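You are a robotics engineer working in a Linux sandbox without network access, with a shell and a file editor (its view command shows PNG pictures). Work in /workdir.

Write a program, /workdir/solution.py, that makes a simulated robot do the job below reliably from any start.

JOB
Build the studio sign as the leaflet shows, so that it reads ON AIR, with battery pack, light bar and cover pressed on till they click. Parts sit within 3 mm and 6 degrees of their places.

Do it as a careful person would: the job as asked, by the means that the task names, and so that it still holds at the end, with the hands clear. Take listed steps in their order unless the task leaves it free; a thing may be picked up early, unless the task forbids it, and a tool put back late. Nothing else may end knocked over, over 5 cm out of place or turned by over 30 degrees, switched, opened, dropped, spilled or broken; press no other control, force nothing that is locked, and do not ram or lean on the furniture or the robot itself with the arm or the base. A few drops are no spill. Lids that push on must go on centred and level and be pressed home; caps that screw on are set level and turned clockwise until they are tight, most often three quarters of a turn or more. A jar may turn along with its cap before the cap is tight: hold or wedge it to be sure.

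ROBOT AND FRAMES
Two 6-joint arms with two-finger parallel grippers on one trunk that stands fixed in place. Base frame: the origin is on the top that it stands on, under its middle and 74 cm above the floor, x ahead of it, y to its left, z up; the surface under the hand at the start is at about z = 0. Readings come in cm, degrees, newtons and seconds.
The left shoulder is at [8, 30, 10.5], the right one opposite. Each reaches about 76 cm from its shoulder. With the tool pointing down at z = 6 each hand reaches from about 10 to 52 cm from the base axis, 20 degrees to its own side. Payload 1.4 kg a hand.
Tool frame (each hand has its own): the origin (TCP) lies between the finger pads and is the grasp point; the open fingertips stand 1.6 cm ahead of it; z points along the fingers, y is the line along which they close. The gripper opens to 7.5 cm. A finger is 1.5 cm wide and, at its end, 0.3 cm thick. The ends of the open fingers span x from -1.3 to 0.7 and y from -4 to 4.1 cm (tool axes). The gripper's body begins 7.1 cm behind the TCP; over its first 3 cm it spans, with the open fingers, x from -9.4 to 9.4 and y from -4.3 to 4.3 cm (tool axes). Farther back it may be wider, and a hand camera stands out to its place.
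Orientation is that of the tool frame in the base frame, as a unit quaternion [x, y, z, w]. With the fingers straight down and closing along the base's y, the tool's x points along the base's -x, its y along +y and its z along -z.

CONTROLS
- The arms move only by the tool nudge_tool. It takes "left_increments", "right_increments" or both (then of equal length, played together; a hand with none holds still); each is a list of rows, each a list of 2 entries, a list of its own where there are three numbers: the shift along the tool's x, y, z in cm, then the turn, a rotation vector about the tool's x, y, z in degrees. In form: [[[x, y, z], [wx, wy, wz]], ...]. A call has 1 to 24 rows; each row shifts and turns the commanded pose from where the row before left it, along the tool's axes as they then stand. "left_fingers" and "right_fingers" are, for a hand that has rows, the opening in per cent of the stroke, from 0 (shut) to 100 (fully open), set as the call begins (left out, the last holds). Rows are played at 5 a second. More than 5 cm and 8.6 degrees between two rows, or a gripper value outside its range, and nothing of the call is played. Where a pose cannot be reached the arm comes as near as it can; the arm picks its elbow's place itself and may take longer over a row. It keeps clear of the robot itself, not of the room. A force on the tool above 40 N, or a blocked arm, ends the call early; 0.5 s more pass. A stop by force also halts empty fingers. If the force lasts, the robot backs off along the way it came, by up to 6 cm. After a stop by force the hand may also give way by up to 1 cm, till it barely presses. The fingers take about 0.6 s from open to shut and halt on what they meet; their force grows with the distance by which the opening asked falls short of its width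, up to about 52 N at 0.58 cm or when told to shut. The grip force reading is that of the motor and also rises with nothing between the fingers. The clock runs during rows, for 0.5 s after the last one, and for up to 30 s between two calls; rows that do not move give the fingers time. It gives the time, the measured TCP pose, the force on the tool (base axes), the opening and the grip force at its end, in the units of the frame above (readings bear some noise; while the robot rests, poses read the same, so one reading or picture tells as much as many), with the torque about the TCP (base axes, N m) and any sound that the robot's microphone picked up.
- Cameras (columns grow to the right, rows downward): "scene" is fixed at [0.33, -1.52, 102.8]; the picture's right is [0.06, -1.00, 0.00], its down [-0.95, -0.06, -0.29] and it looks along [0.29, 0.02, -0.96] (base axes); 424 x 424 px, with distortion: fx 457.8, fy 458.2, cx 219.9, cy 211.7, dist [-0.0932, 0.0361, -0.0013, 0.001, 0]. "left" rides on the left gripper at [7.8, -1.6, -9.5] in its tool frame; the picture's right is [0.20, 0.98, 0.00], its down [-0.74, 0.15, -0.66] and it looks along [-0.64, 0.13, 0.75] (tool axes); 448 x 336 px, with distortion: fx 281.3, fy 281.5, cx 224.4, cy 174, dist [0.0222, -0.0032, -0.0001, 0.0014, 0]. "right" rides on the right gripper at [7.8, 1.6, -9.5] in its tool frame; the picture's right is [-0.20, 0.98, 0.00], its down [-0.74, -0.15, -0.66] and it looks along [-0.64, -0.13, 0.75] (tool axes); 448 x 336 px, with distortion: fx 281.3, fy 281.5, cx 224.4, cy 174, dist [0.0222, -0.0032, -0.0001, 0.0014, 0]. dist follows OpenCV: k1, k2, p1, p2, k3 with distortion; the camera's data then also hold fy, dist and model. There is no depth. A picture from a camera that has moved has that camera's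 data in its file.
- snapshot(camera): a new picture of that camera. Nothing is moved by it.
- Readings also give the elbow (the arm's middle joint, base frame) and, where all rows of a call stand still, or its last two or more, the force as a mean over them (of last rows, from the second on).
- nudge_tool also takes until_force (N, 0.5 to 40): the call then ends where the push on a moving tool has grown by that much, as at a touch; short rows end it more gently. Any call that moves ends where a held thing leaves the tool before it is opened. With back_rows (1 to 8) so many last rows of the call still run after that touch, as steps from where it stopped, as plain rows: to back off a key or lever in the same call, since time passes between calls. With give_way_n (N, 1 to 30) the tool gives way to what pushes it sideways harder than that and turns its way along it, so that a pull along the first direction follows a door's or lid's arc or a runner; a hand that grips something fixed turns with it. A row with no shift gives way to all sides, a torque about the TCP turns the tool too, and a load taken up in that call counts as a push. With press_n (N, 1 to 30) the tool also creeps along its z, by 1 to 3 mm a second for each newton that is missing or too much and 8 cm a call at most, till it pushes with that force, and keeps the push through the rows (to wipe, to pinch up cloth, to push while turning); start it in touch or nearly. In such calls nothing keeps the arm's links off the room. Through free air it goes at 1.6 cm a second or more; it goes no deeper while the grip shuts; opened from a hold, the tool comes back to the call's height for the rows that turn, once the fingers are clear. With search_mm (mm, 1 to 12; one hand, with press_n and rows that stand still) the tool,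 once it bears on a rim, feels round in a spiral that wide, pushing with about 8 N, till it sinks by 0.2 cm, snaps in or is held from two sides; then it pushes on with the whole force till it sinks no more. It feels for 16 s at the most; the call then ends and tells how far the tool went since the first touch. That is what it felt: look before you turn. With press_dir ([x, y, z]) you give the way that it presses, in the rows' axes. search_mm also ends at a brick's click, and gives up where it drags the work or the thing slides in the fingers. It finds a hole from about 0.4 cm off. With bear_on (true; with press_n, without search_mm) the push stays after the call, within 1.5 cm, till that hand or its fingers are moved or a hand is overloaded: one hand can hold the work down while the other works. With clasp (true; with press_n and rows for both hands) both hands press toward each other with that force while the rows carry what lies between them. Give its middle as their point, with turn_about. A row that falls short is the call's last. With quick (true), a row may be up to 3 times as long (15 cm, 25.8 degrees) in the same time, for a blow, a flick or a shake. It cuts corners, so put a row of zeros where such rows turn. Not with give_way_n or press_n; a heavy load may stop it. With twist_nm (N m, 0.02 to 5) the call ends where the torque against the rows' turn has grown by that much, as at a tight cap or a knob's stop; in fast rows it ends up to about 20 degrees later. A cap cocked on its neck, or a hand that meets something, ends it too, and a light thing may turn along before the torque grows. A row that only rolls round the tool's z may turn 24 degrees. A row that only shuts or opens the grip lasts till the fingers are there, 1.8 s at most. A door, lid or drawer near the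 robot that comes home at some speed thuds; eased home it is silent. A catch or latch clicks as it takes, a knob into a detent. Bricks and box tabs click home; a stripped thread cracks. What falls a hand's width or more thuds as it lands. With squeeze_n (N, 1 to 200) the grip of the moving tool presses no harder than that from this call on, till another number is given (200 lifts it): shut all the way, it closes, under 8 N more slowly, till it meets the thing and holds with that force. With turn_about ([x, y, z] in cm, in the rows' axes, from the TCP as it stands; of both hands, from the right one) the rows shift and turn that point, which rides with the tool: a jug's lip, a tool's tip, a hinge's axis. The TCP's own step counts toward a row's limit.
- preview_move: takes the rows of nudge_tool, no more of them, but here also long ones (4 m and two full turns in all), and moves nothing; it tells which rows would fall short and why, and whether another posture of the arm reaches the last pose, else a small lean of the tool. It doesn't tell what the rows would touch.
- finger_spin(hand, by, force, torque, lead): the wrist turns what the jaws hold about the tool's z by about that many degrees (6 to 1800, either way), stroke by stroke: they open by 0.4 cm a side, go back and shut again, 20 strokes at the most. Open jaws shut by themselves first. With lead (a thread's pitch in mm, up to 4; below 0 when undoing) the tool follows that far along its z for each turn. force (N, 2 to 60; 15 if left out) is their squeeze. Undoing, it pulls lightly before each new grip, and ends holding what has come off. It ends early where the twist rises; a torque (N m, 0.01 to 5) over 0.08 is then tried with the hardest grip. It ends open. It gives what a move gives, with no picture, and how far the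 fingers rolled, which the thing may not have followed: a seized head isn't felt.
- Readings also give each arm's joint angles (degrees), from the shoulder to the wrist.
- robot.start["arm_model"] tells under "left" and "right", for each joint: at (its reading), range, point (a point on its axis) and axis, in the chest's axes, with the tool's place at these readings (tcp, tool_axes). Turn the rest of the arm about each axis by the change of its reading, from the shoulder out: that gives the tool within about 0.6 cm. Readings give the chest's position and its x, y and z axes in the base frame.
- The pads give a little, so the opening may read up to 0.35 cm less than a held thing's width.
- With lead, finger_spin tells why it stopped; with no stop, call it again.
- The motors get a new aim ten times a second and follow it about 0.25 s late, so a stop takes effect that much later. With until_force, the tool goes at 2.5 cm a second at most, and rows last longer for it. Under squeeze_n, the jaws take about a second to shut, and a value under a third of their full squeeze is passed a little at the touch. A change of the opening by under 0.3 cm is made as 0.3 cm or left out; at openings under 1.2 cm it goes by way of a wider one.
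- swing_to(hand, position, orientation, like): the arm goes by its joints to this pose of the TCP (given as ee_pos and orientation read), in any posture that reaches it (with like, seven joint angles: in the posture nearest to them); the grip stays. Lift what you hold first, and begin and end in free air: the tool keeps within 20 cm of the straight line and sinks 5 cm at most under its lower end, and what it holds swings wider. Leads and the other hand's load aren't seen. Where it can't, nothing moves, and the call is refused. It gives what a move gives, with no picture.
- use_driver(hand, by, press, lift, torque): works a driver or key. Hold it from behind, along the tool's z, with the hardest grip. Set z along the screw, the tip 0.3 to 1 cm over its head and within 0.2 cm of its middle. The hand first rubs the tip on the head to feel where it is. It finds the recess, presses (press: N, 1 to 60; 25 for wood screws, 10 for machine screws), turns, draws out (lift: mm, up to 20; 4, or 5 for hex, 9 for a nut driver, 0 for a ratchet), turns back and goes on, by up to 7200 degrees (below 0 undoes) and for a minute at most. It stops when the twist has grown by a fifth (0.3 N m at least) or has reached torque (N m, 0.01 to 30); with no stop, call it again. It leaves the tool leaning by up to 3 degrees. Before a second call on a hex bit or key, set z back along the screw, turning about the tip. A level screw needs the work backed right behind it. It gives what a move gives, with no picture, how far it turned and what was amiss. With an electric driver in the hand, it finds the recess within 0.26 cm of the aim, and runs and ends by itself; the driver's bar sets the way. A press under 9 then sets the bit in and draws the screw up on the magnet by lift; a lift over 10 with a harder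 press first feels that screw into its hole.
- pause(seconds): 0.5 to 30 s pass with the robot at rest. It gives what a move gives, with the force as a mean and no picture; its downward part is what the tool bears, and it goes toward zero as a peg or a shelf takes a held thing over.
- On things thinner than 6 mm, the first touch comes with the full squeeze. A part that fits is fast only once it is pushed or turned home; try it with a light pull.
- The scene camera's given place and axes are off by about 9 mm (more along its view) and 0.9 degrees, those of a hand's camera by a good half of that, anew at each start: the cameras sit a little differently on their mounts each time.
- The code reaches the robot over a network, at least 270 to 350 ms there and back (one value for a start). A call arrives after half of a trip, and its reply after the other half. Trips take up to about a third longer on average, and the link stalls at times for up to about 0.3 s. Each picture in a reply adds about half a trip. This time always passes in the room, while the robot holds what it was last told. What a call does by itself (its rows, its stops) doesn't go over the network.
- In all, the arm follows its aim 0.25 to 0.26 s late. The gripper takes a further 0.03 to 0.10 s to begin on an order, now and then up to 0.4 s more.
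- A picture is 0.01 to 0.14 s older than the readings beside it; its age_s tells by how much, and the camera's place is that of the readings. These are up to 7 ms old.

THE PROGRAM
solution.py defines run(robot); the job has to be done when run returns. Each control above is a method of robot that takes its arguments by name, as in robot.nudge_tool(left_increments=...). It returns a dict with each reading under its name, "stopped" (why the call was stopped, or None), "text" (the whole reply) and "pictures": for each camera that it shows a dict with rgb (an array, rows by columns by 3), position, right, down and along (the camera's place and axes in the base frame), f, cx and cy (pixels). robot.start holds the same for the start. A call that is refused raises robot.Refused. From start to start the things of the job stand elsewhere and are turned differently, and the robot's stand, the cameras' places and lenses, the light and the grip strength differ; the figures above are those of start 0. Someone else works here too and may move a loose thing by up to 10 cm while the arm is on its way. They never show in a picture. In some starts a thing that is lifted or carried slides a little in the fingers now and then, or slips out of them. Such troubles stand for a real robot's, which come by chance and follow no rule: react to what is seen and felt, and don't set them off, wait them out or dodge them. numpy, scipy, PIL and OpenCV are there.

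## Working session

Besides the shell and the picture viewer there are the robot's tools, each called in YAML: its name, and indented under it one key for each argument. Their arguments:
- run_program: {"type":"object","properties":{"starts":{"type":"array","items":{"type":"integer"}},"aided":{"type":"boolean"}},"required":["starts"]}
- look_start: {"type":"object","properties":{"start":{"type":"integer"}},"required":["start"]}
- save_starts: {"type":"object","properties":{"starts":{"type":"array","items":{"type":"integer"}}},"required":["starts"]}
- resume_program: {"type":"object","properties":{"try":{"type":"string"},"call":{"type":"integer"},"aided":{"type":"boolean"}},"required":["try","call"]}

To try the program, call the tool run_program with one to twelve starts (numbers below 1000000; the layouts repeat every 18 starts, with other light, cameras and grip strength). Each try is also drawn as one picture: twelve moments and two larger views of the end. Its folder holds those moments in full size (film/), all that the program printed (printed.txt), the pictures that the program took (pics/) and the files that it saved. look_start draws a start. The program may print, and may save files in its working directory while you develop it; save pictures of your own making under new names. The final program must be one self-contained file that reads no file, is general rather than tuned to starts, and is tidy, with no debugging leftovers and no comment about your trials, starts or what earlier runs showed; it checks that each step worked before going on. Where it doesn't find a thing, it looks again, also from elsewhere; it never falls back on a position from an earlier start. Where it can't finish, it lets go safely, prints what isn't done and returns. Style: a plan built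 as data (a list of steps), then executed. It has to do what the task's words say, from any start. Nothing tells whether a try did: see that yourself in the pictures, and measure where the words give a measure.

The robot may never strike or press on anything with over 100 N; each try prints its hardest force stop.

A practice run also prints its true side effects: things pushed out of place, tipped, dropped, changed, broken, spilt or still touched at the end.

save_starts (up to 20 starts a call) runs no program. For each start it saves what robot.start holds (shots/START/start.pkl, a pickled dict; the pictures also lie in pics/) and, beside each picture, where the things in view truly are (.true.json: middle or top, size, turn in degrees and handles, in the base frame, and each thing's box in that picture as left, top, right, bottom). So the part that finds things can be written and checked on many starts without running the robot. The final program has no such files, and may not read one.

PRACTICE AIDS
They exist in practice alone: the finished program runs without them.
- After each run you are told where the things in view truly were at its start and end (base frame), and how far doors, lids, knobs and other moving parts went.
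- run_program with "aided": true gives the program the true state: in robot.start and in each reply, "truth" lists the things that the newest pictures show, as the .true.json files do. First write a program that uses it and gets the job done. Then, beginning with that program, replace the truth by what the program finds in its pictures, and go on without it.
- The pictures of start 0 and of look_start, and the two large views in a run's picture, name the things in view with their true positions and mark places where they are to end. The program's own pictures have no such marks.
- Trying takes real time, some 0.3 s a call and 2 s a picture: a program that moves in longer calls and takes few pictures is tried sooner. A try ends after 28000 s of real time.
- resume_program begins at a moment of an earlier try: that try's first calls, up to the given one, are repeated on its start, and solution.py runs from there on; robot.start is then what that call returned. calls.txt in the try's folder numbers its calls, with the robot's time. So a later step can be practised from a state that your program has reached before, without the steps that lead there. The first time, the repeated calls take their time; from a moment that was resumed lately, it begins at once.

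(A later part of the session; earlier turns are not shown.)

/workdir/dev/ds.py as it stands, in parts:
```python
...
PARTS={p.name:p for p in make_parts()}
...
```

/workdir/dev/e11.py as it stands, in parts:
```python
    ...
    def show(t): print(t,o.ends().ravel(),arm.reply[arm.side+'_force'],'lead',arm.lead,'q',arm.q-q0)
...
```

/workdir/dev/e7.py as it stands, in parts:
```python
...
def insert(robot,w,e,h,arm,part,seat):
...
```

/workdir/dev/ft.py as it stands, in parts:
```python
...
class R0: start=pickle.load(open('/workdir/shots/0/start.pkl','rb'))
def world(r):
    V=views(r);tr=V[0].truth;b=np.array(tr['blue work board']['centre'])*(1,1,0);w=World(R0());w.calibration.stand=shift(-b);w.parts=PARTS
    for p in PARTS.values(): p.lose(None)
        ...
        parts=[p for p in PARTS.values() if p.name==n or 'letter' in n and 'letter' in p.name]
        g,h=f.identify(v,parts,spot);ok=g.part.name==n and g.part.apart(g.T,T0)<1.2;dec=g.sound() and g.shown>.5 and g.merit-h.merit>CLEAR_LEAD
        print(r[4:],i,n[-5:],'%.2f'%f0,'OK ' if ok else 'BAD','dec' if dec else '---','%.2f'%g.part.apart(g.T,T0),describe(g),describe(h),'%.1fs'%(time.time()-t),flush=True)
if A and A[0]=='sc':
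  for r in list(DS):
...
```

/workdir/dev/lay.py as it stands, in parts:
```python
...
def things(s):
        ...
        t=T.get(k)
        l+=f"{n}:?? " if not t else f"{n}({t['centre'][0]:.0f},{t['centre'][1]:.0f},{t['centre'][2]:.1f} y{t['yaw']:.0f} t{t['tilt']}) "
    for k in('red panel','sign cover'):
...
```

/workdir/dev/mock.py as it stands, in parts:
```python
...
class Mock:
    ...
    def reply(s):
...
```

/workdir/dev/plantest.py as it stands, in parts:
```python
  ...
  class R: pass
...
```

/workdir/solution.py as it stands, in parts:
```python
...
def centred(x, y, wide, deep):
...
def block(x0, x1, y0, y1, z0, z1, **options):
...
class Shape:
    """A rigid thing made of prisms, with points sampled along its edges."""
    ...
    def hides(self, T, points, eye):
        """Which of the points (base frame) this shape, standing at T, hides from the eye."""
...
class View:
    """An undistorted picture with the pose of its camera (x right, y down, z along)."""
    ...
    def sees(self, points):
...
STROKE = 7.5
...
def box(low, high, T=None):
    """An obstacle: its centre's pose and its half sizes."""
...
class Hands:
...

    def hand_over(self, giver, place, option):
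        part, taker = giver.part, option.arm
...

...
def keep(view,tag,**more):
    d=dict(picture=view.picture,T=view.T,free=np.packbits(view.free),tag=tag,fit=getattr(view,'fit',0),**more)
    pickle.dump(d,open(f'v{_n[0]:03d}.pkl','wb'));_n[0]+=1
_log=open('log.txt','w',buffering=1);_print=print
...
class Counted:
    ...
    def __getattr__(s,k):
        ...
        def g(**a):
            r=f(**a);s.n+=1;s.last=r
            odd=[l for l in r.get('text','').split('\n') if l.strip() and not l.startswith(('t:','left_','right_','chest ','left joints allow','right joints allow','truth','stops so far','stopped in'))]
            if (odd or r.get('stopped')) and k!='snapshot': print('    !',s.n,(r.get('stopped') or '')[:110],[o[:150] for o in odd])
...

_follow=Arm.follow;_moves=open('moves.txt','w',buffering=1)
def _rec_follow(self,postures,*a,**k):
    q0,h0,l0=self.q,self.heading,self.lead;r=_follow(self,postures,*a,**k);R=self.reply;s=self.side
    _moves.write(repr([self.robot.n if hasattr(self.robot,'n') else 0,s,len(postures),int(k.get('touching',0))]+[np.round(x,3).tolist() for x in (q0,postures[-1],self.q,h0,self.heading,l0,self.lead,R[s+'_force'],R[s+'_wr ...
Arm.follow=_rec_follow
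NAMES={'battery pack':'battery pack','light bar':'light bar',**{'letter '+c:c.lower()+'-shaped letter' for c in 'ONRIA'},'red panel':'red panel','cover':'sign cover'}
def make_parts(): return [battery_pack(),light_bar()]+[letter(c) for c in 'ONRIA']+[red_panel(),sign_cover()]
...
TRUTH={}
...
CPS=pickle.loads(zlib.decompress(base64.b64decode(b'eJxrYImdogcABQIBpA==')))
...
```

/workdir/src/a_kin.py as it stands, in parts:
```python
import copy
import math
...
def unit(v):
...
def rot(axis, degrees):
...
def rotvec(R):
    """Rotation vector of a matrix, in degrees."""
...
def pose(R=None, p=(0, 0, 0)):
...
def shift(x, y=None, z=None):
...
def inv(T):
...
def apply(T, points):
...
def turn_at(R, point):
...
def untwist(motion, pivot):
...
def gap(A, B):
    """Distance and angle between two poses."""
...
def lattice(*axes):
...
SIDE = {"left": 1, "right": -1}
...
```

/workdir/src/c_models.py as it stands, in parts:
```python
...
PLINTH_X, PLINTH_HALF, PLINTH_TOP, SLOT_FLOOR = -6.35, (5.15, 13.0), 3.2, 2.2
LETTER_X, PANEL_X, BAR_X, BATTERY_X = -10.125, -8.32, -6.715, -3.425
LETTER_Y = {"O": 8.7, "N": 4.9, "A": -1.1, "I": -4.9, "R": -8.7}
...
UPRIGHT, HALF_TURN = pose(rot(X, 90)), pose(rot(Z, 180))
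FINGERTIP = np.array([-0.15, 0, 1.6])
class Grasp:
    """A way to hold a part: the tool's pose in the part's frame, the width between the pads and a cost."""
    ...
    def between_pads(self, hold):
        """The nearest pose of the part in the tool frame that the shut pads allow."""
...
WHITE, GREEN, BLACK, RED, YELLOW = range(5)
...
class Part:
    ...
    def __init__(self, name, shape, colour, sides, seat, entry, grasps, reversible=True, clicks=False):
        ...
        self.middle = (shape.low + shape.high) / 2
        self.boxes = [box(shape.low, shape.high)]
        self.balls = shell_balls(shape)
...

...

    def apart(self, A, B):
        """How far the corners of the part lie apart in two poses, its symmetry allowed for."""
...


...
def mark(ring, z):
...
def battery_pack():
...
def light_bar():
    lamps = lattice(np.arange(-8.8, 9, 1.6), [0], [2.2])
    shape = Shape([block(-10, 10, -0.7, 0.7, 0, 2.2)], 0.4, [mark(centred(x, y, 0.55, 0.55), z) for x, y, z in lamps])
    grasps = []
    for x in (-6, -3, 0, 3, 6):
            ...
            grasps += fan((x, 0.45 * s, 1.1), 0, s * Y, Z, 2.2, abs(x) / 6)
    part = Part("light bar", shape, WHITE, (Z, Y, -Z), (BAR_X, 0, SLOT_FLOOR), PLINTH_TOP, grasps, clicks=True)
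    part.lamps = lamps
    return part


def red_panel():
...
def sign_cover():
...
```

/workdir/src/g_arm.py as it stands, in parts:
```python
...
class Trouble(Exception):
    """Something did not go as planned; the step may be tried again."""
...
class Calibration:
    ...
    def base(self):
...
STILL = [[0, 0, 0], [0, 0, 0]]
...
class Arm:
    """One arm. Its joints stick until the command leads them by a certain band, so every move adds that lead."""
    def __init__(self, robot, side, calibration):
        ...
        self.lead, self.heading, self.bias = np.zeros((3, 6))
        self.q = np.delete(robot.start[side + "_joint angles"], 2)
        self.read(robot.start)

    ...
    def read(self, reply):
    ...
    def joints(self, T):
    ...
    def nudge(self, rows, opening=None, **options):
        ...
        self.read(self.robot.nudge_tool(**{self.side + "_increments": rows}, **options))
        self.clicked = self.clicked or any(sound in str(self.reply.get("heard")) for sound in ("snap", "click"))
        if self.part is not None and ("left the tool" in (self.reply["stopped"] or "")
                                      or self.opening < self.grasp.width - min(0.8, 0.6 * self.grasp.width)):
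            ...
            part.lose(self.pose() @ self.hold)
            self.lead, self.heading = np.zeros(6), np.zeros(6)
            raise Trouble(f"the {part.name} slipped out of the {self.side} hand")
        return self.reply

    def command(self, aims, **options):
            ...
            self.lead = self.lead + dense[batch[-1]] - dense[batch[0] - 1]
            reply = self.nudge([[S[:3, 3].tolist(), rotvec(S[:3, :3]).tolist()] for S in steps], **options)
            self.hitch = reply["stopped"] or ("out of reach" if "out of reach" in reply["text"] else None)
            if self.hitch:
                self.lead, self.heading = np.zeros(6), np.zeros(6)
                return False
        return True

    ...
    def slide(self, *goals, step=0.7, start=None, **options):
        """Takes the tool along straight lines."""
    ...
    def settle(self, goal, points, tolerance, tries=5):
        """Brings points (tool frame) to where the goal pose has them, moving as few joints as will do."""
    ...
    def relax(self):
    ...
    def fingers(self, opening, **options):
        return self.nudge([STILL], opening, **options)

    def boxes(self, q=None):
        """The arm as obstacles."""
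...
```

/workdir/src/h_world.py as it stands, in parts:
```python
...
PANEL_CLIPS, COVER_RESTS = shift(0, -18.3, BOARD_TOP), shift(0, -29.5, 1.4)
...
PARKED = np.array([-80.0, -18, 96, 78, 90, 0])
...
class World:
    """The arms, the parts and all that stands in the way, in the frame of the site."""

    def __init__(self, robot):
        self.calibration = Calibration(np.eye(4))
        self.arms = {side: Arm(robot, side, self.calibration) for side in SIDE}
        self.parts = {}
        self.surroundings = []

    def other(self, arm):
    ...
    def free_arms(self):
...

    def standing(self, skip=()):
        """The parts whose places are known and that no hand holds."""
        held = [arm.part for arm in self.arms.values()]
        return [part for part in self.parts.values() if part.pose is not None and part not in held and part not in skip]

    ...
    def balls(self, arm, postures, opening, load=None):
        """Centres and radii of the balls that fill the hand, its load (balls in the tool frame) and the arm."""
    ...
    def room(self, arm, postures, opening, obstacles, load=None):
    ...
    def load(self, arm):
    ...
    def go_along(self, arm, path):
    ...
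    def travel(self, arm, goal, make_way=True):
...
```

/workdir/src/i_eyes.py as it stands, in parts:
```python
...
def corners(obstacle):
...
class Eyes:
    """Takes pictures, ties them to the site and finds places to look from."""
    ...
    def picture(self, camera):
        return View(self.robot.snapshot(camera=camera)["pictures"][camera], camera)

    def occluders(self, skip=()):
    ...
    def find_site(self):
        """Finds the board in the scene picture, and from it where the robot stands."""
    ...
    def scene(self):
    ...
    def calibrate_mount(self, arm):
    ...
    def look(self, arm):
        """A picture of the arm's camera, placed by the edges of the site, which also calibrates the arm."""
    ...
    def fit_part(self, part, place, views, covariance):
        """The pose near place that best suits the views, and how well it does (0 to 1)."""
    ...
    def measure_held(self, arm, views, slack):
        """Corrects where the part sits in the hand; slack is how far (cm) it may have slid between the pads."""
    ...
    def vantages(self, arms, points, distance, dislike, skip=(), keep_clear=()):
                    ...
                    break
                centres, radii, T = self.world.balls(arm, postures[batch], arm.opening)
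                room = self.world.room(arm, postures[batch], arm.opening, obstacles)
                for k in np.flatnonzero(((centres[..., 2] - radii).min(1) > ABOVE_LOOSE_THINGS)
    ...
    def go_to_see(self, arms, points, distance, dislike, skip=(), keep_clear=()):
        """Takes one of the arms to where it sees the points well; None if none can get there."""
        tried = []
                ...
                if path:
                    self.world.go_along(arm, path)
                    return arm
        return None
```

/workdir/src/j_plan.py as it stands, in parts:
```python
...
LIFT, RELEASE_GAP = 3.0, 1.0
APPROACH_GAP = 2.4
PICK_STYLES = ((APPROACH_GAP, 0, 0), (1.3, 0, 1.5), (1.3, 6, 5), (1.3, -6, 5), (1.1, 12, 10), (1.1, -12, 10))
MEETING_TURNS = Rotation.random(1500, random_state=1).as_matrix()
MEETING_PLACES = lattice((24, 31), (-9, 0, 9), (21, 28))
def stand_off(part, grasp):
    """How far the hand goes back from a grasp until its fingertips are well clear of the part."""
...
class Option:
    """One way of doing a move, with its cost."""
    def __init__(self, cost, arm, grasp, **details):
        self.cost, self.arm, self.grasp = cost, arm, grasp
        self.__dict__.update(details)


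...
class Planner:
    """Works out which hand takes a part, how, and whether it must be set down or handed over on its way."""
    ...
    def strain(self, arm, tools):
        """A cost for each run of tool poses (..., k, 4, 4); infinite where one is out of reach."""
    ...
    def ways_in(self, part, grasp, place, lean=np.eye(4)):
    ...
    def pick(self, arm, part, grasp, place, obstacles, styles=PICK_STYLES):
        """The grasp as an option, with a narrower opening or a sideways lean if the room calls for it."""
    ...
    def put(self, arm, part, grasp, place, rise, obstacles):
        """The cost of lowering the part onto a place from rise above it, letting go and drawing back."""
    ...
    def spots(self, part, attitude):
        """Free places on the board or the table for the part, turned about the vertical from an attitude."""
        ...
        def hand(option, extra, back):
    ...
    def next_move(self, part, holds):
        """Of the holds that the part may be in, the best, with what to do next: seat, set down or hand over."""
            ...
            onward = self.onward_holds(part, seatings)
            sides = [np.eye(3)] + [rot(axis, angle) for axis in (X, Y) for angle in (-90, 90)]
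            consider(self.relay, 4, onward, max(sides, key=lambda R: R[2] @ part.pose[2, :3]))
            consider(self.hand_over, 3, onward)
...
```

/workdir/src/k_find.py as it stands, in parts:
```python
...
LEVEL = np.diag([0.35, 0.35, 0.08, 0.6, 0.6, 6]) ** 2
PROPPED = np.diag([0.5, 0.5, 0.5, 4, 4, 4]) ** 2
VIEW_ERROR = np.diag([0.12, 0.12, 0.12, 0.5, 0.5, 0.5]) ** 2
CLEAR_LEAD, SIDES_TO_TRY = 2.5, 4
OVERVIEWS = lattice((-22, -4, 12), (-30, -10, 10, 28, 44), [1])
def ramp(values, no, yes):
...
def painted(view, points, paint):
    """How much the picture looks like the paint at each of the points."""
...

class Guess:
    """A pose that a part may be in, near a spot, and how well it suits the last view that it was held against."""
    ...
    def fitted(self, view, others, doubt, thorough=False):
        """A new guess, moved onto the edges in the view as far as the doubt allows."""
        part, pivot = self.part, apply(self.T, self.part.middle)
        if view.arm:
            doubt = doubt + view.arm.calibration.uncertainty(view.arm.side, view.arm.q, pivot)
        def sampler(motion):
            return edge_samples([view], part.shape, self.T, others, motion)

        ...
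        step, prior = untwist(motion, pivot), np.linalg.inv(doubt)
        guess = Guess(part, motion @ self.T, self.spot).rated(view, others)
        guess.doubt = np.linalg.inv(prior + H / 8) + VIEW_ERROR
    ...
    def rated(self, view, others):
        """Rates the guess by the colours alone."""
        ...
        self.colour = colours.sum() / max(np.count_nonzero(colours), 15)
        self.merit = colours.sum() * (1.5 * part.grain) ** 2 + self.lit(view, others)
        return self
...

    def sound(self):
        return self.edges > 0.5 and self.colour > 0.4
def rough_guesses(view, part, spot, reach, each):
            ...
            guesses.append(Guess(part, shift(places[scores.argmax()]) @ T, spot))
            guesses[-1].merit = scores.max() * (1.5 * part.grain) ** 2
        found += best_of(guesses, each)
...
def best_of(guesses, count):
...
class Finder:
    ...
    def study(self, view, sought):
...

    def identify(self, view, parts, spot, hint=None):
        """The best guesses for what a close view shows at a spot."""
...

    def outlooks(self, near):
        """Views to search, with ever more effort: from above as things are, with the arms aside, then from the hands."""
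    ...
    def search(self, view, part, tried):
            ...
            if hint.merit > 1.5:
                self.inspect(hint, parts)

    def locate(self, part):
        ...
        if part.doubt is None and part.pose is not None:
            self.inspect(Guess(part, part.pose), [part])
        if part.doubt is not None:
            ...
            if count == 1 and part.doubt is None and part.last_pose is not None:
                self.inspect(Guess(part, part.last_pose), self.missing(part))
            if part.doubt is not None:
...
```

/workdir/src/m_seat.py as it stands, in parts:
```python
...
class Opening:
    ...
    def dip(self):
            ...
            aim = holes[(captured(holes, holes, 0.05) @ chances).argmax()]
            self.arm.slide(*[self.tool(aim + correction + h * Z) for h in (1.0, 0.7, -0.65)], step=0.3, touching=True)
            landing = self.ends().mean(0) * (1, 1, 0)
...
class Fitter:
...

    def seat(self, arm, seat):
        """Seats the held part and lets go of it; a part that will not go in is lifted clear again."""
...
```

```bash
cd /workdir; cat runs/028_start11/log.txt | cut -c1-150 | head -120; cat runs/028_start11/printed.txt | head -30
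```

```text
mount 0.9520523490627276
mount 0.8535470259026441
cal 0.83
cal 0.77
cal 0.83
cal 0.75
== battery pack
  pick fit 0.63 [-0.75 -0.08 -0.15  0.07 -0.42  0.62]
  closed 2.6 2.52 [ 0.   -0.02  0.01  0.53  0.43  1.9 ]
battery pack right seat 1.2 [ 0.    0.26 -0.97] 76.1
  hold 0.81 fit 0.90 [-0.15 -0.02  0.32  0.2   1.04 -0.05] truth [-0.04  0.07  0.1 ] -90.0 1
checkpoint pack 41
  hold 0.82 fit 0.79 [ 0.05  0.04 -0.06 -0.29  0.18  0.  ] truth [-0.02 -0.02  0.08] -90.0 0
   imposed [-0.1  -0.16  0.05]
     dip [-0. -0.] [0.41 0.15 0.03 0.42 0.12 0.01]
       push 5 -0.08
     dip [-0. -0.] [-0.06  0.09 -0.41 -0.06  0.08 -0.4 ]
       push 5 0.37
       push 10 0.47
   TRIAL 0 True 19s [0.03 0.   0.4 ] -89.0 1 height 0.39
  hold 0.82 fit 0.67 [-0.1   0.13  0.03  0.12 -0.09  0.06] truth [-0.1  -0.03  0.12] -90.0 0
   imposed [-0. -0. -0.]
     dip [-0. -0.] [ 0.36  0.08 -0.07  0.36  0.07 -0.09]
       push 5 0.02
       push 10 -0.04
     dip [-0. -0.] [-0.   -0.01 -0.31 -0.   -0.02 -0.31]
       push 5 0.36
       push 10 0.48
   TRIAL 1 True 20s [0.03 0.   0.5 ] -89.0 1 height 0.35
    ! 62  ['heard: snap']
   press 15 True [-0.1, -0.5, 14.9]
  result True [0.03 0.   0.  ] -89.0 1
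== light bar
  led 0.18912297
  led 0.18912297
  locate light bar [0.96 0.96 0.63 0.63]
  pick fit 0.82 [-0.    0.04  0.   -0.09  0.02 -0.52]
  closed 2.2 2.07 [-0.09 -0.12 -0.01  0.29 -0.37  0.14]
light bar right hand over 14.6 [ 0. -1.  0.] 150.5
  hold 0.70 fit 0.59 [-0.21 -0.01  0.25  0.17 -0.77 -0.47] truth [-0.26 -0.12  0.08] -172.0 40
  hand-over fit 0.60 [ 0.48 -0.06 -0.31 -0.22  1.64  0.45]
  hand-over fit 0.66 [-0.08 -0.05  0.34  0.07  0.6   0.53]
  closed 1.4 1.29 [-0.1   0.1  -0.04 -0.33 -0.41  0.03]
light bar left seat 8.9 [-0.5   0.   -0.87] 173.8
  hold 0.74 fit 0.75 [ 0.12 -0.03 -0.1   0.08  0.37  0.18] truth [ 0.07 -0.1   0.01] 90.0 2
checkpoint bar 96
  hold 0.91 fit 0.00 [-0. -0.  0.  0.  0.  0.] truth [ 0.09  0.07 -0.08] 90.0 3
   imposed [-0.11  0.19 -0.58]
     rub 0 [-0.33  0.15 -0.25 -0.29  0.16  1.12] w 0.40 F 1.9 [0. 0. 0. 0. 0. 0.]
     rub 0 [-0.39  0.27 -0.23 -0.29 -0.42  1.57] w 0.39 F 2.3 [-0.01 -0.01  0.   -0.01  0.    0.  ]
     rub 0 [-0.39  0.2  -0.32 -0.3   0.93  1.39] w 0.64 F 2.7 [ 0.01 -0.26  0.    0.01  0.    0.  ]
     rub 0 [-0.41  0.32 -0.21 -0.3  -0.41  1.8 ] w 0.65 F 3.3 [ 0.03 -0.25  0.    0.03  0.    0.  ]
     rub 0 [-0.43 -0.   -0.51 -0.32  1.3   1.16] w 0.85 F 3.9 [ 0.06 -0.44  0.    0.06  0.    0.  ]
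     rub 0 [-0.13  0.28 -1.21 -0.05  0.22  0.63] w 0.93 F 4.7 [ 0.1  -0.36  0.    0.1   0.    0.  ]
   first end [0.02 0.   0.5 ] 90.0 3 height 1.64
     rub 1 [ 0.09  0.24 -0.62  0.1   0.35  0.03] w 0.40 F 0.6 [0. 0. 0. 0. 0. 0.]
     rub 1 [ 0.08  0.21 -0.6   0.09  0.43 -0.04] w 0.45 F 0.7 [0.   0.   0.   0.   0.05 0.  ]
     rub 1 [ 0.13  0.21 -0.68  0.14  0.22 -0.15] w 0.57 F 0.8 [ 0.    0.    0.    0.   -0.07  0.  ]
     rub 1 [ 0.08  0.17 -0.74  0.09  0.5  -0.31] w 0.63 F 1.0 [ 0.  0.  0.  0. -0.  0.]
     rub 1 [ 0.14  0.27 -0.68  0.14  0.24 -0.42] w 0.81 F 1.2 [ 0.    0.    0.    0.   -0.18  0.  ]
     rub 1 [ 0.11  0.19 -0.57  0.11  0.56 -0.39] w 0.90 F 1.4 [ 0.    0.    0.    0.   -0.09  0.  ]
     rub 1 [ 0.2   0.28 -0.71  0.2   0.16 -0.47] w 1.08 F 1.5 [ 0.    0.    0.    0.   -0.28  0.  ]
     rub 1 [ 0.12  0.18 -0.58  0.13  0.65 -0.46] w 1.18 F 1.5 [ 0.    0.    0.    0.   -0.19  0.  ]
     rub 1 [ 0.22  0.34 -0.65  0.22  0.1  -0.54] w 1.30 F 1.5 [ 0.    0.    0.    0.   -0.39  0.  ]
   TRIAL 0 True 39s [0.02 0.   0.3 ] 90.0 1 height 0.46
  hold 0.92 fit 0.00 [0. 0. 0. 0. 0. 0.] truth [ 0.17 -0.11 -0.11] 90.0 0
   imposed [-0. -0. -0.]
     rub 0 [-0.    0.07 -0.87  0.03  0.05  0.2 ] w 0.40 F 1.9 [0. 0. 0. 0. 0. 0.]
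   first end [0.02 0.1  0.5 ] 90.0 1 height 1.21
     rub 1 [ 0.16 -0.   -0.55  0.17  0.09  0.08] w 0.40 F 0.6 [0. 0. 0. 0. 0. 0.]
     rub 1 [ 0.11 -0.07 -0.51  0.12  0.16  0.17] w 0.48 F 0.7 [0.   0.   0.   0.   0.08 0.  ]
     rub 1 [ 0.18  0.01 -0.59  0.19  0.   -0.02] w 0.59 F 0.8 [ 0.    0.    0.    0.   -0.04  0.  ]
     rub 1 [ 0.23  0.03 -0.84  0.24  0.25 -0.3 ] w 0.68 F 1.0 [0.   0.   0.   0.   0.04 0.  ]
     rub 1 [ 0.22  0.05 -0.69  0.22 -0.02 -0.42] w 0.83 F 1.2 [ 0.    0.    0.    0.   -0.11  0.  ]
     rub 1 [ 0.18 -0.02 -0.66  0.19  0.36 -0.41] w 0.91 F 1.4 [ 0.    0.    0.    0.   -0.04  0.  ]
     rub 1 [ 0.22  0.12 -0.71  0.22 -0.   -0.55] w 1.12 F 1.5 [ 0.    0.    0.    0.   -0.25  0.  ]
   TRIAL 1 True 23s [0.02 0.1  0.4 ] 90.0 1 height 0.45
   press 15 False [2.7, -5.4, 15.5]
   press 21 False [-2.7, 4.3, 17.1]
    ! 139 stopped in row 4 (left hand): the arm was blocked; the commanded pose is now the measured one ['heard: snap']
   press 27 True [0.0, -0.1, 2.5]
  result True [ 0.02  0.   -0.  ] 90.0 0
== red panel
  locate red panel [0.71 0.71 0.65 0.65]
  pick fit 0.61 [-0.2   0.23 -0.05 -0.02  0.15  0.15]
  closed 0.4 0.33 [-0.03 -0.07  0.06 -1.24 -0.83  0.54]
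red panel right seat 9.5 [ 0.5   0.   -0.87] 307.7
  hold 0.72 0.68 fit 0.83 [-0.71  0.05  0.33  0.08 -4.07  0.25] truth [ 0.06  0.15 -0.06] 90.0 3
checkpoint panel 165
  hold 0.73 0.66 fit 0.82 [ 0.03  0.05 -0.02 -0.26 -0.06  0.15] truth [ 0.13  0.28 -0.08] 90.0 5
   imposed [ 0.05  0.1  -0.09]
     rub 0 [-0.86  0.11 -0.67 -0.64  0.09  2.46] w 0.40 F 3.0 [0. 0. 0. 0. 0. 0.]
   first end [0.02 0.1  9.35] 90.0 8 height 11.08
     rub 1 [-0.08  0.11 -1.25 -0.04  0.32  0.03] w 0.40 F 2.5 [0. 0. 0. 0. 0. 0.]
     rub 1 [-0.02  0.07 -1.16  0.01  0.43 -0.06] w 0.36 F 2.4 [ 0.    0.    0.    0.   -0.04  0.  ]
     rub 1 [ 0.1   0.12 -1.43  0.12 -0.06 -0.43] w 0.43 F 2.4 [ 0.    0.    0.    0.   -0.11  0.  ]
     rub 1 [ 0.1   0.13 -1.46  0.11  0.29 -0.7 ] w 0.52 F 2.4 [ 0.    0.    0.    0.   -0.02  0.  ]
   TRIAL 0 True 31s [0.02 0.3  7.55] 90.0 3 height 7.92
  hold 0.74 0.67 fit 0.82 [ 0.06  0.03 -0.07 -0.1   0.33 -0.2 ] truth [ 0.07  0.2  -0.05] 91.0 6
   imposed [-0.15  0.   -0.2 ]
     rub 0 [-1.11  0.4  -0.74 -0.87  0.43  2.58] w 0.40 F 3.0 [0. 0. 0. 0. 0. 0.]
   first end [-0.08  0.    9.35] 90.0 9 height 11.20
     rub 1 [-0.71  0.73 -1.6  -0.65  1.05  0.12] w 0.40 F 2.5 [0. 0. 0. 0. 0. 0.]
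     rub 1 [-0.7   0.69 -1.59 -0.63  0.91  0.11] w 0.53 F 2.3 [ 0.    0.    0.    0.   -0.13  0.  ]
     rub 1 [-0.67  0.78 -1.58 -0.61  0.63  0.07] w 0.79 F 2.3 [ 0.    0.    0.    0.   -0.39  0.  ]
     rub 1 [-0.62  0.79 -1.56 -0.55  1.75 -0.08] w 0.29 F 2.3 [ 0.   0.   0.   0.  -0.9  0. ]
   TRIAL 1 False 18s [-0.88 -0.3   7.75] 88.0 4 height 8.54
  hold 0.71 0.67 fit 0.87 [ 0.08 -0.13 -0.06  0.01  0.27 -0.05] truth [ 0.1   0.29 -0.07] 90.0 6
   imposed [-0. -0.  0.]
     rub 0 [-1.01  0.14 -0.8  -0.79  0.08  2.38] w 0.40 F 3.0 [0. 0. 0. 0. 0. 0.]
   first end [0.12 0.1  9.25] 91.0 8 height 11.00
     rub 1 [-0.12  0.15 -1.22 -0.09  0.35  0.03] w 0.40 F 2.5 [0. 0. 0. 0. 0. 0.]
     rub 1 [-0.11  0.13 -1.18 -0.07  0.44 -0.  ] w 0.37 F 2.3 [ 0.    0.    0.    0.   -0.03  0.  ]
     rub 1 [-0.01  0.26 -1.41  0.02 -0.02 -0.3 ] w 0.44 F 2.3 [ 0.   0.   0.   0.  -0.1  0. ]
     rub 1 [ 0.03  0.22 -1.42  0.05  0.32 -0.54] w 0.53 F 2.3 [ 0.    0.    0.    0.   -0.01  0.  ]
     rub 1 [ 0.03  0.28 -1.44  0.04 -0.02 -0.95] w 0.65 F 2.3 [ 0.    0.    0.    0.   -0.13  0.  ]
   TRIAL 2 True 20s [0.12 0.3  7.35] 90.0 2 height 7.67
   lower 5.5 [-0.12 -0.17  5.48 -0.27  0.38  0.29] Fz 2.8
   lower 3 [-0.17 -0.12  3.08 -0.14  0.22  0.2 ] Fz 2.3
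   lower 1.5 [-0.21 -0.1   1.57 -0.22  0.57  0.16] Fz 2.5
```

```bash
cd /workdir; cp -r src src_bak_0730; python3 - <<'EOF'
import re
def sub(f,a,b,n=1):
    s=open(f).read();assert s.count(a)>=1,(f,a);open(f,'w').write(s.replace(a,b) if n==0 else s.replace(a,b,n))
f='src/c_models.py'
sub(f,'''    lamps = lattice(np.arange(-8.8, 9, 1.6), [0], [2.2])
    shape = Shape([block(-10, 10, -0.7, 0.7, 0, 2.2)], 0.4, [mark(centred(x, y, 0.55, 0.55), z) for x, y, z in lamps])
''','''    lamps = [mark(centred(x, 0, 0.55, 0.55), 2.2) for x in np.arange(-8.8, 9, 1.6)]
    shape = Shape([block(-10, 10, -0.7, 0.7, 0, 2.2)], 0.4, lamps)
''')
sub(f,'''WHITE, (Z, Y, -Z), (BAR_X''','''WHITE, (Z, Y), (BAR_X''')
sub(f,'''    part.lamps = lamps
''','''    part.lamps = lattice(np.arange(-9.6, 9.7, 0.15), np.arange(-0.6, 0.7, 0.15), [2.2])
''')
sub(f,'''        self.boxes = [box(shape.low''','''        self.face = Y if shape.high[2] > 5 else Z
        self.upside_down = turn_at(rot(X, 180), self.middle)
        self.boxes = [box(shape.low''')
sub(f,'''    def apart(self, A, B):''','''    def is_home(self):
        """Tells whether the part has been seen at its seat."""
        return self.doubt is not None and self.apart(self.pose, self.seats[0]) < 0.4

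    def apart(self, A, B):''')

f='src/g_arm.py'
sub(f,'''        self.clicked = self.clicked or''','''        self.hitch = self.reply["stopped"] or ("out of reach" if "out of reach" in self.reply["text"] else None)
        if self.hitch:
            self.lead, self.heading = np.zeros(6), np.zeros(6)
        self.clicked = self.clicked or''')
sub(f,'''("left the tool" in (self.reply["stopped"] or "")''','''("left the tool" in (self.hitch or "")''')
sub(f,'''            self.lead, self.heading = np.zeros(6), np.zeros(6)
            raise Trouble(f"the {part.name} slipped out of the {self.side} hand")
        return self.reply
''','''            raise Trouble(f"the {part.name} slipped out of the {self.side} hand")
''')
sub(f,'''            reply = self.nudge([[S[:3, 3].tolist(), rotvec(S[:3, :3]).tolist()] for S in steps], **options)
            self.hitch = reply["stopped"] or ("out of reach" if "out of reach" in reply["text"] else None)
            if self.hitch:
                self.lead, self.heading = np.zeros(6), np.zeros(6)
                return False
''','''            self.nudge([[S[:3, 3].tolist(), rotvec(S[:3, :3]).tolist()] for S in steps], **options)
            if self.hitch:
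                return False
''')
sub(f,'''        return self.nudge([STILL], opening, **options)''','''        self.nudge([STILL], opening, **options)''')

f='src/i_eyes.py'
sub(f,'''self.world.balls(arm, postures[batch], arm.opening)''','''self.world.balls(arm, postures[batch], STROKE)''')
sub(f,'''self.world.room(arm, postures[batch], arm.opening, obstacles)''','''self.world.room(arm, postures[batch], STROKE, obstacles)''')
sub(f,'''                    self.world.go_along(arm, path)
''','''                    self.world.go_along(arm, path)
                    if arm.opening < STROKE - 0.4:
                        arm.fingers(STROKE)
''')
sub(f,'''"""Takes one of the arms to where''','''"""Takes one of the arms, which must be empty, to where''')

f='src/j_plan.py'
sub(f,'''        self.cost, self.arm, self.grasp = cost, arm, grasp
''','''        self.cost, self.arm, self.grasp, self.lean = cost, arm, grasp, np.eye(4)
''')

f='src/h_world.py'
sub(f,'''    def standing(self''','''    def holder(self, part):
        return next((arm for arm in self.arms.values() if arm.part is part), None)

    def standing(self''')
sub(f,'''        held = [arm.part for arm in self.arms.values()]
        return [part for part in self.parts.values() if part.pose is not None and part not in held and part not in skip]''',
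'''        return [part for part in self.parts.values() if part.pose is not None and not self.holder(part) and part not in skip]''')
sub(f,'''    def __init__(self, robot):''','''    def __init__(self, robot, parts):''')
sub(f,'''        self.parts = {}
''','''        self.parts = {part.name: part for part in parts}
''')

f='src/k_find.py'
sub(f,'''VIEW_ERROR = ''','''IN_SLOT = np.diag([0.06, 0.06, 0.4, 1.5, 1.5, 1]) ** 2
VIEW_ERROR = ''')
sub(f,'''CLEAR_LEAD, SIDES_TO_TRY = 2.5, 4''','''PATCH_MERIT, CLEAR_LEAD, SIDES_TO_TRY = 0.09, 2.5, 4''')
sub(f,'''class Guess:''','''def glow(view, part, T, others):
    """Whether the face that should carry the part's lamps shows them (1), does not (-1) or cannot be seen (0)."""
    if part.lamps is None or T[:3, 2] @ unit(view.T[:3, 3] - T[:3, 3]) < 0.4:
        return 0
    face = apply(T, part.lamps)
    face = face[view.sees(face) & ~np.any([shape.hides(place, face, view.T[:3, 3]) for shape, place in others], 0)]
    if len(face) < 250:
        return 0
    share = (painted(view, face, YELLOW) > 0).mean()
    return min(ramp(share, 0.01, 0.06), ramp(share, 0.6, 0.4))


def lamps_right(view, part, T, others):
    """The pose, turned upside down if that is how the lamps show."""
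    return max((T, T @ part.upside_down), key=lambda place: glow(view, part, place, others))


class Guess:''')
sub(f,'''        part, pivot = self.part, apply(self.T, self.part.middle)
''','''        part, pivot, T = self.part, apply(self.T, self.part.middle), lamps_right(view, self.part, self.T, others)
''')
sub(f,'''part.shape, self.T, others, motion)''','''part.shape, T, others, motion)''')
sub(f,'''Guess(part, motion @ self.T, self.spot)''','''Guess(part, motion @ T, self.spot)''')
s=open(f).read()
a=s.index('        self.merit = colours.sum() * (1.5');b=s.index('    def sound(self)')
s=s[:a]+'''        self.merit = PATCH_MERIT * colours.sum() + 2 * glow(view, part, self.T, others)
        return self

    def faces(self, view):
        """How squarely the view shows the side that tells how the part is turned."""
        return abs(self.T[:3, :3] @ self.part.face @ unit(apply(self.T, self.part.middle) - view.T[:3, 3]))

'''+s[b:]
s=s.replace('''scores.max() * (1.5 * part.grain) ** 2''','''PATCH_MERIT * scores.max()''')
a=s.index('    def identify(self');b=s.index('    def outlooks(self')
s=s[:a]+'''    def identify(self, view, parts, hint):
        """The best guesses for what a close view shows where the hint is."""
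        others = self.eyes.occluders(parts)
        rough = [guess for part in parts for guess in rough_guesses(view, part, hint.spot, 2.5, 4)]
        seats = [Guess(part, part.seats[0] @ turn, hint.spot) for part in parts for turn in (np.eye(4), HALF_TURN)
                 if np.linalg.norm(apply(part.seats[0], part.middle) - hint.spot) < 4]
        level = best_of([guess.fitted(view, others, LEVEL) for guess in rough + [hint]]
                        + [guess.fitted(view, others, IN_SLOT) for guess in seats], 8)
        propped = [guess.fitted(view, others, PROPPED, rank < 3) for rank, guess in enumerate([hint] + level)]
        for guess in propped:
            guess.merit -= 1
        return best_of(level + propped, 2)

    def close_view(self, hint, parts, sights=()):
        """A view of the telling side of what the hint suggests, along another line than the sights; None if out of reach."""
        part, T = hint.part, hint.T

        def dislike(sight):
            return (12 * (np.abs(sight @ T[:3, :3] @ part.face) - 0.77) ** 2 + 4 * (sight @ T[:3, 0]) ** 2
                    + sum(4 * np.exp(-((sight - old) ** 2).sum(1) / 0.25) for old in sights))

        arm = self.eyes.go_to_see(self.world.free_arms(), apply(T, part.shape.corners), 26 if part.long else 16, dislike, parts)
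        return arm and self.study(self.eyes.look(arm), parts)

    def inspect(self, part, T, parts):
        """Looks at what seems to be the part, or another of the parts, from more sides if need be, and notes what it is."""
        hint, sights, best, lead = Guess(part, T), [], None, 0
        for _ in range(SIDES_TO_TRY):
            view = self.close_view(hint, parts, sights)
            if view is None:
                break
            sights.append(unit(hint.spot - view.T[:3, 3]))
            first, *rest = self.identify(view, parts, hint)
            print('   inspect', view.arm.side, '%.2f' % view.fit, hint.spot, *[describe(g) for g in (first, *rest)], 'f%.2f' % first.faces(view))  #DBG
            ahead = first.merit - max([guess.merit for guess in rest], default=0)
            ahead = ahead if first.faces(view) > 0.45 else min(ahead, CLEAR_LEAD) / 4
            if first.sound() and first.shown > 0.5 and ahead > lead:
                best, lead = first, ahead
            if lead > CLEAR_LEAD or first.colour < 0:
                break
            if first.colour > 0.3:
                hint = Guess(first.part, first.T)
        if best:
            best.part.pose, best.part.doubt = best.T, best.doubt
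            print('  found', best.part.name, off_truth(best.part, best.T))  #DBG

    def sight(self, part, view):
        """Corrects the pose of a known part by a close view."""
        guess = Guess(part, part.pose).fitted(self.study(view, [part]), self.eyes.occluders([part]), part.doubt + LEVEL / 2, True)
        print('   sight', '%.2f' % view.fit, describe(guess), untwist(guess.T @ inv(part.pose), guess.spot), off_truth(part, guess.T))  #DBG
        if guess.edges < 0.4 or guess.colour < (0.2 if guess.faces(view) > 0.3 else -1) or gap(guess.T, part.pose)[1] > 25:
            part.doubt = None
            raise Trouble(f"the {part.name} is not as it was")
        part.pose, part.doubt = guess.T, guess.doubt
        return part.pose

    def confirm(self, part):
        """Looks whether a part that has been let go stands in its slot, the right way round."""
        seat, others = part.seats[0], self.eyes.occluders([part])
        part.doubt = None
        view = self.close_view(Guess(part, seat), [part])
        if view:
            guess, *rest = best_of([Guess(part, seat @ turn).fitted(view, others, IN_SLOT, True) for turn in (np.eye(4), HALF_TURN)], 2)
            print('  confirm', view.arm.side, '%.2f' % view.fit, *[describe(g) for g in (guess, *rest)], untwist(guess.T @ inv(seat), seat[:3, 3]), 'apart %.2f' % part.apart(guess.T, seat), off_truth(part, seat))  #DBG
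            if guess.sound():
                part.pose, part.doubt = guess.T, guess.doubt
        if not part.is_home():
            part.doubt = None
            self.locate(part)

    def review(self):
        """Looks from above whether the loose parts are still where they were, and finds again those that are not."""
        loose = [part for part in self.world.standing() if not part.seated]
        view = self.study(self.eyes.scene(), loose)
        for part in loose:
            guess = Guess(part, part.pose).rated(view, self.eyes.occluders([part]))
            if guess.shown > 0.4 and guess.colour < -0.6 and (guess.faces(view) > 0.3 or not part.tall):
                print('  gone', describe(guess), off_truth(part, part.pose))  #DBG
                part.doubt = None
        for part in loose:
            self.locate(part)

'''+s[b:]
s=s.replace('''self.inspect(hint, parts)''','''self.inspect(hint.part, hint.T, parts)''')
s=s.replace('''self.inspect(Guess(part, part.pose), [part])''','''self.inspect(part, part.pose, [part])''')
s=s.replace('''self.inspect(Guess(part, part.last_pose), self.missing(part))''','''self.inspect(part, part.last_pose, self.missing(part))''')
open(f,'w').write(s)
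EOF
cat > src/l_skills.py <<'EOF'


# ---------------------------------------------------------------- handling the parts

TIPS = np.array([(-0.15, -1, 1.6), (-0.15, 1, 1.6), (0, 0, -1.0)])
IN_OTHER_HAND = np.diag([0.4, 0.4, 0.4, 1, 1, 1]) ** 2
TRANSFERS = 6


def underside(part):
    return part.shape.corners[::2]


class Hands:
    """Picks parts up, passes them on and puts them down."""

    def __init__(self, world, eyes, finder, planner):
        self.world, self.eyes, self.finder, self.planner = world, eyes, finder, planner

    def held(self, arm):
        """The present hold as an option for the planner."""
        grasp = copy.copy(arm.grasp)
        grasp.T = inv(arm.hold)
        return Option(0, arm, grasp)

    def watcher(self, arm, place):
        """Takes the other hand to where it sees the held part come down on a place; None if it cannot get there."""
        part = arm.part
        keep_clear = [b for h in (0, part.depth + 3) for b in arm.boxes(arm.joints(shift(0, 0, h) @ place @ inv(arm.hold)))]
        low = apply(shift(0, 0, part.depth + 0.5) @ place, underside(part))
        points = np.vstack([low, (low + low.mean(0)) / 2, low + (0, 0, part.shape.high[2] / 2)])
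        return self.eyes.go_to_see([self.world.other(arm)], points, 14 + part.shape.high[0],
                                   lambda sight: 10 * (np.abs(sight @ place[:3, 1]) - 0.7) ** 2 + 10 * (sight[:, 2] + 0.55) ** 2,
                                   [part], keep_clear)

    def check_hold(self, arm, slack, watcher=None):
        """Looks how the part sits in the hand."""
        part, views = arm.part, [self.eyes.look(eye) for eye in (arm, watcher) if eye]
        if part.tall and not watcher:
            views.append(self.eyes.scene())
        h0 = arm.hold  #DBG
        fit = self.eyes.measure_held(arm, views, slack)
        if fit < 0.45:
            fit = self.eyes.measure_held(arm, views, 1.2)
        print('  hold', ' '.join('%.2f' % v.fit for v in views), 'fit %.2f' % fit, untwist(arm.hold @ inv(h0), h0[:3, 3]), off_truth(part, arm.pose() @ arm.hold))  #DBG
        if part.lamps is not None and fit > 0.45:
            lit = glow(self.finder.study(views[0], [part]), part, arm.pose() @ arm.hold, self.eyes.occluders([part]))
            print('  glow', lit)  #DBG
            if lit < -0.8:
                arm.hold, arm.grasp = arm.hold @ part.upside_down, copy.copy(arm.grasp)
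                arm.grasp.T = part.upside_down @ arm.grasp.T
                raise Trouble(f"the {part.name} is held the wrong way up")

    def grip(self, part, option, sight):
        """Lines the open hand up with the part as sight finds it in a view, closes in and shuts the fingers on it."""
        arm, grasp = option.arm, option.grasp
        for _ in range(3):
            place = sight(self.eyes.look(arm))
            tools = self.planner.ways_in(part, grasp, place, option.lean)
            if np.linalg.norm((apply(inv(tools[-1]) @ arm.pose(), FINGERTIP) - FINGERTIP)[:2]) < 0.35:
                break
            arm.slide(tools[-1])
        for goal, step in ((tools[1], 0.7), (tools[0], 0.35)):
            arm.slide(goal, step=step)
            if (inv(goal) @ arm.pose())[2, 3] < -0.8:
                arm.relax()
                arm.slide(tools[-1])
                raise Trouble(f"something is in the way of the {arm.side} hand")
        arm.settle(tools[0], TIPS, 0.15, 2)
        arm.fingers(0)
        print('  closed', grasp.width, arm.opening, untwist(inv(grasp.T) @ inv(place) @ arm.pose(), FINGERTIP))  #DBG
        if not max(-0.45, -0.6 * grasp.width) < arm.opening - grasp.width < 0.2:
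            arm.fingers(min(STROKE, max(arm.opening, grasp.width) + RELEASE_GAP))
            arm.slide(tools[-1])
            raise Trouble(f"the fingers missed the {part.name}")
        arm.part, arm.grasp, arm.hold = part, grasp, grasp.between_pads(inv(arm.pose()) @ place)

    def open_at(self, option, part, place, opening, make_way=True):
        """Takes a hand to where its approach to a part begins."""
        arm = option.arm
        if opening < arm.opening:
            arm.fingers(opening)
        self.world.travel(arm, arm.joints(self.planner.ways_in(part, option.grasp, place, option.lean)[-1]), make_way)
        if opening > arm.opening + 0.2:
            arm.fingers(opening)

    def pick_up(self, part, option):
        self.open_at(option, part, part.pose, option.opening)
        try:
            self.grip(part, option, lambda view: self.finder.sight(part, view))
        finally:
            part.doubt = None
        option.arm.slide(shift(0, 0, LIFT) @ option.arm.pose(), step=0.5)

    def let_go(self, arm):
        part, grasp = arm.part, self.held(arm).grasp
        part.pose, part.doubt, arm.part = arm.pose() @ arm.hold, LEVEL + PROPPED / 4, None
        arm.fingers(min(STROKE, grasp.width + RELEASE_GAP))
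        arm.slide(arm.pose() @ shift(0, 0, -stand_off(part, grasp)), step=0.5)

    def set_down(self, arm, place):
        part = arm.part
        self.world.travel(arm, arm.joints(shift(0, 0, LIFT) @ place @ inv(arm.hold)))
        self.check_hold(arm, 0.4)
        arm.slide(shift(0, 0, 0.8) @ place @ inv(arm.hold))
        arm.slide(shift(0, 0, -0.2) @ place @ inv(arm.hold), step=0.2, touching=True)
        print('  down', untwist(arm.pose() @ arm.hold @ inv(place), place[:3, 3]))  #DBG
        self.let_go(arm)
        part.pose = place

    def hand_over(self, giver, place, option):
        part = giver.part

        def sight(view):
            seen, fit = self.eyes.fit_part(part, giver.pose() @ giver.hold, [view], IN_OTHER_HAND)
            print('  hand-over fit %.2f' % fit, untwist(seen @ inv(giver.pose() @ giver.hold), apply(seen, part.middle)))  #DBG
            return seen if fit > 0.3 else giver.pose() @ giver.hold

        self.world.travel(giver, giver.joints(place @ inv(giver.hold)))
        self.check_hold(giver, 0.4)
        self.open_at(option, part, giver.pose() @ giver.hold, min(STROKE, option.grasp.width + APPROACH_GAP), False)
        self.grip(part, option, sight)
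        self.let_go(giver)

    def bring(self, part):
        """Takes the part, by as many transfers as it needs, into a hand that can seat it; gives that hand and the seat."""
        for _ in range(TRANSFERS):
            if not self.world.holder(part):
                picks = self.planner.picks(part, part.pose)
                move = self.planner.next_move(part, picks)
                print(' pick', move.arm.side, move.move, round(move.cost, 1), move.grasp.width, move.grasp.T[:3, 2], move.arm.reply['t'])  #DBG
                self.pick_up(part, next(pick for pick in picks if (pick.arm, pick.grasp) == (move.arm, move.grasp)))
            arm = self.world.holder(part)
            move = self.planner.next_move(part, [self.held(arm)])
            print(' move', arm.side, move.move, round(move.cost, 1), arm.grasp.T[:3, 2], arm.reply['t'])  #DBG
            if move.move == "seat":
                return arm, move.seat
            if move.move == "set down":
                self.set_down(arm, move.place)
            else:
                self.hand_over(arm, move.place, move.taker)
        raise Trouble(f"the {part.name} could not be brought to its place")
EOF
python3 - <<'EOF'
f='/workdir/src/m_seat.py';s=open(f).read()
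a=s.index('    def seat(self, arm, seat):')
s=s[:a]+'''    def insert(self, arm, seat, watcher):
        """One go at putting the held part in; tells whether it is home."""
        try:
            entered = self.enter(arm, seat, watcher) or arm.clicked
            print('  entered', entered, arm.reply['t'], off_truth(arm.part, seat))  #DBG
            return entered and (not arm.part.tall or self.lower(arm, seat)) and self.press_home(arm, seat)
        except Trouble as trouble:
            print('  in insert:', trouble)  #DBG
            if arm.part is None:
                raise trouble
            return arm.clicked

    def seat(self, arm, seat):
        """Seats the held part and lets go of it; a part that will not go in is lifted clear again."""
        part = arm.part
        self.world.travel(arm, arm.joints(shift(0, 0, part.depth + 2.5) @ seat @ inv(arm.hold)))
        watcher = self.hands.watcher(arm, seat) if part.tall else None
        arm.clicked = False
        for _ in range(ENTRIES):
            self.hands.check_hold(arm, 0.5, watcher)
            if self.insert(arm, seat, watcher):
                part.seated = part.clicks
                self.hands.let_go(arm)
                part.pose = seat
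                return
            arm.slide(shift(0, 0, part.depth + 1.8 - self.height(arm, seat)) @ arm.pose(), step=0.4)
        raise Trouble(f"the {part.name} did not go into its place")
'''
open(f,'w').write(s)
EOF
cat > src/n_job.py <<'EOF'


# ---------------------------------------------------------------- the job

LETTERS = ["letter " + name for name in "ONRIA"]
LEAFLET_ORDER = ["battery pack", "light bar", *LETTERS, "red panel", "cover"]
PLAN = ([("wake", side + " arm") for side in SIDE] + [("survey", "work board")]
        + [("calibrate", side + " arm") for side in SIDE]
        + [("find", name) for name in LEAFLET_ORDER] + [("fit", name) for name in LEAFLET_ORDER]
        + [("park", side + " arm") for side in SIDE])
TRIES = 8
RAISED = [np.array([0.0, 12, 70, 84, 90, 0]), np.array([0.0, -20, 96, 80, 90, 0])]
BEARINGS = ((-60, 34, 0), (10, 28, 8), (-25, 30, -4), (40, 30, 4), (-90, 28, 8))


class Job:
    """The steps of the plan. Each raises Trouble unless it has seen to it that it is done, and may be run again."""

    def __init__(self, robot):
        self.world = World(robot, [battery_pack(), light_bar(), *map(letter, LETTER_Y), red_panel(), sign_cover()])
        self.eyes, self.planner = Eyes(robot, self.world), Planner(self.world)
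        self.finder = Finder(self.world, self.eyes)
        self.hands = Hands(self.world, self.eyes, self.finder, self.planner)
        self.fitter = Fitter(self.world, self.hands)
        self.things = {**self.world.parts, **{side + " arm": arm for side, arm in self.world.arms.items()}}

    def wake(self, arm):
        """Raises the arm out of the picture and finds how its camera sits."""
        if np.abs(arm.q - PARKED).max() > 20:
            self.world.go_along(arm, [arm.q, *RAISED, PARKED])
        if self.eyes.calibrate_mount(arm) < 0.55:
            self.world.go_along(arm, [arm.q, arm.q + (3, 0, 0, -4, 0, 0)])
            raise Trouble(f"the {arm.side} camera does not show the fingers clearly")

    def survey(self, _):
        """Finds the board and the leaflet. The panel and the cover will first be looked for in their holders."""
        self.finder.find_leaflet(self.eyes.find_site())
        self.world.parts["red panel"].pose = PANEL_CLIPS @ pose(rot(X, -3), (0, -0.22, 0))
        self.world.parts["cover"].pose = COVER_RESTS

    def calibrate(self, arm):
        """Looks at the plinth from several sides until the arm's true place is known."""
        side, good = SIDE[arm.side], 0
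        for bearing, distance, aside in BEARINGS:
            along = rot(Z, bearing * side) @ rot(Y, 55) @ X
            points = lattice((-11, -2), (-10, 10), [PLINTH_TOP]) + side * aside * Y
            if self.eyes.go_to_see([arm], points, distance, lambda sight: 8 * (1 - sight @ along)):
                good += self.eyes.look(arm).fit > 0.55
            if good == 2:
                return
        raise Trouble(f"the {arm.side} camera does not show the board clearly")

    def find(self, part):
        self.finder.locate(part)

    def fit(self, part):
        """Brings the part to its place. A click shows that it is home; parts without a catch are looked at."""
        if part.seated:
            return
        if not self.world.holder(part):
            self.finder.review()
            self.finder.locate(part)
        if part.clicks or not part.is_home():
            self.fitter.seat(*self.hands.bring(part))
            if not part.clicks:
                self.finder.confirm(part)
                if not part.is_home():
                    raise Trouble(f"the {part.name} is not in its place")
        if not part.clicks:
            part.pose, part.seated = part.seats[0], True

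    def park(self, arm):
        self.world.travel(arm, PARKED)

    def give_up(self):
        """Puts down what a hand still holds and takes the hands clear."""
        for arm in self.world.arms.values():
            with contextlib.suppress(Trouble):
                if arm.part is not None:
                    self.hands.put_aside(arm)
                self.park(arm)


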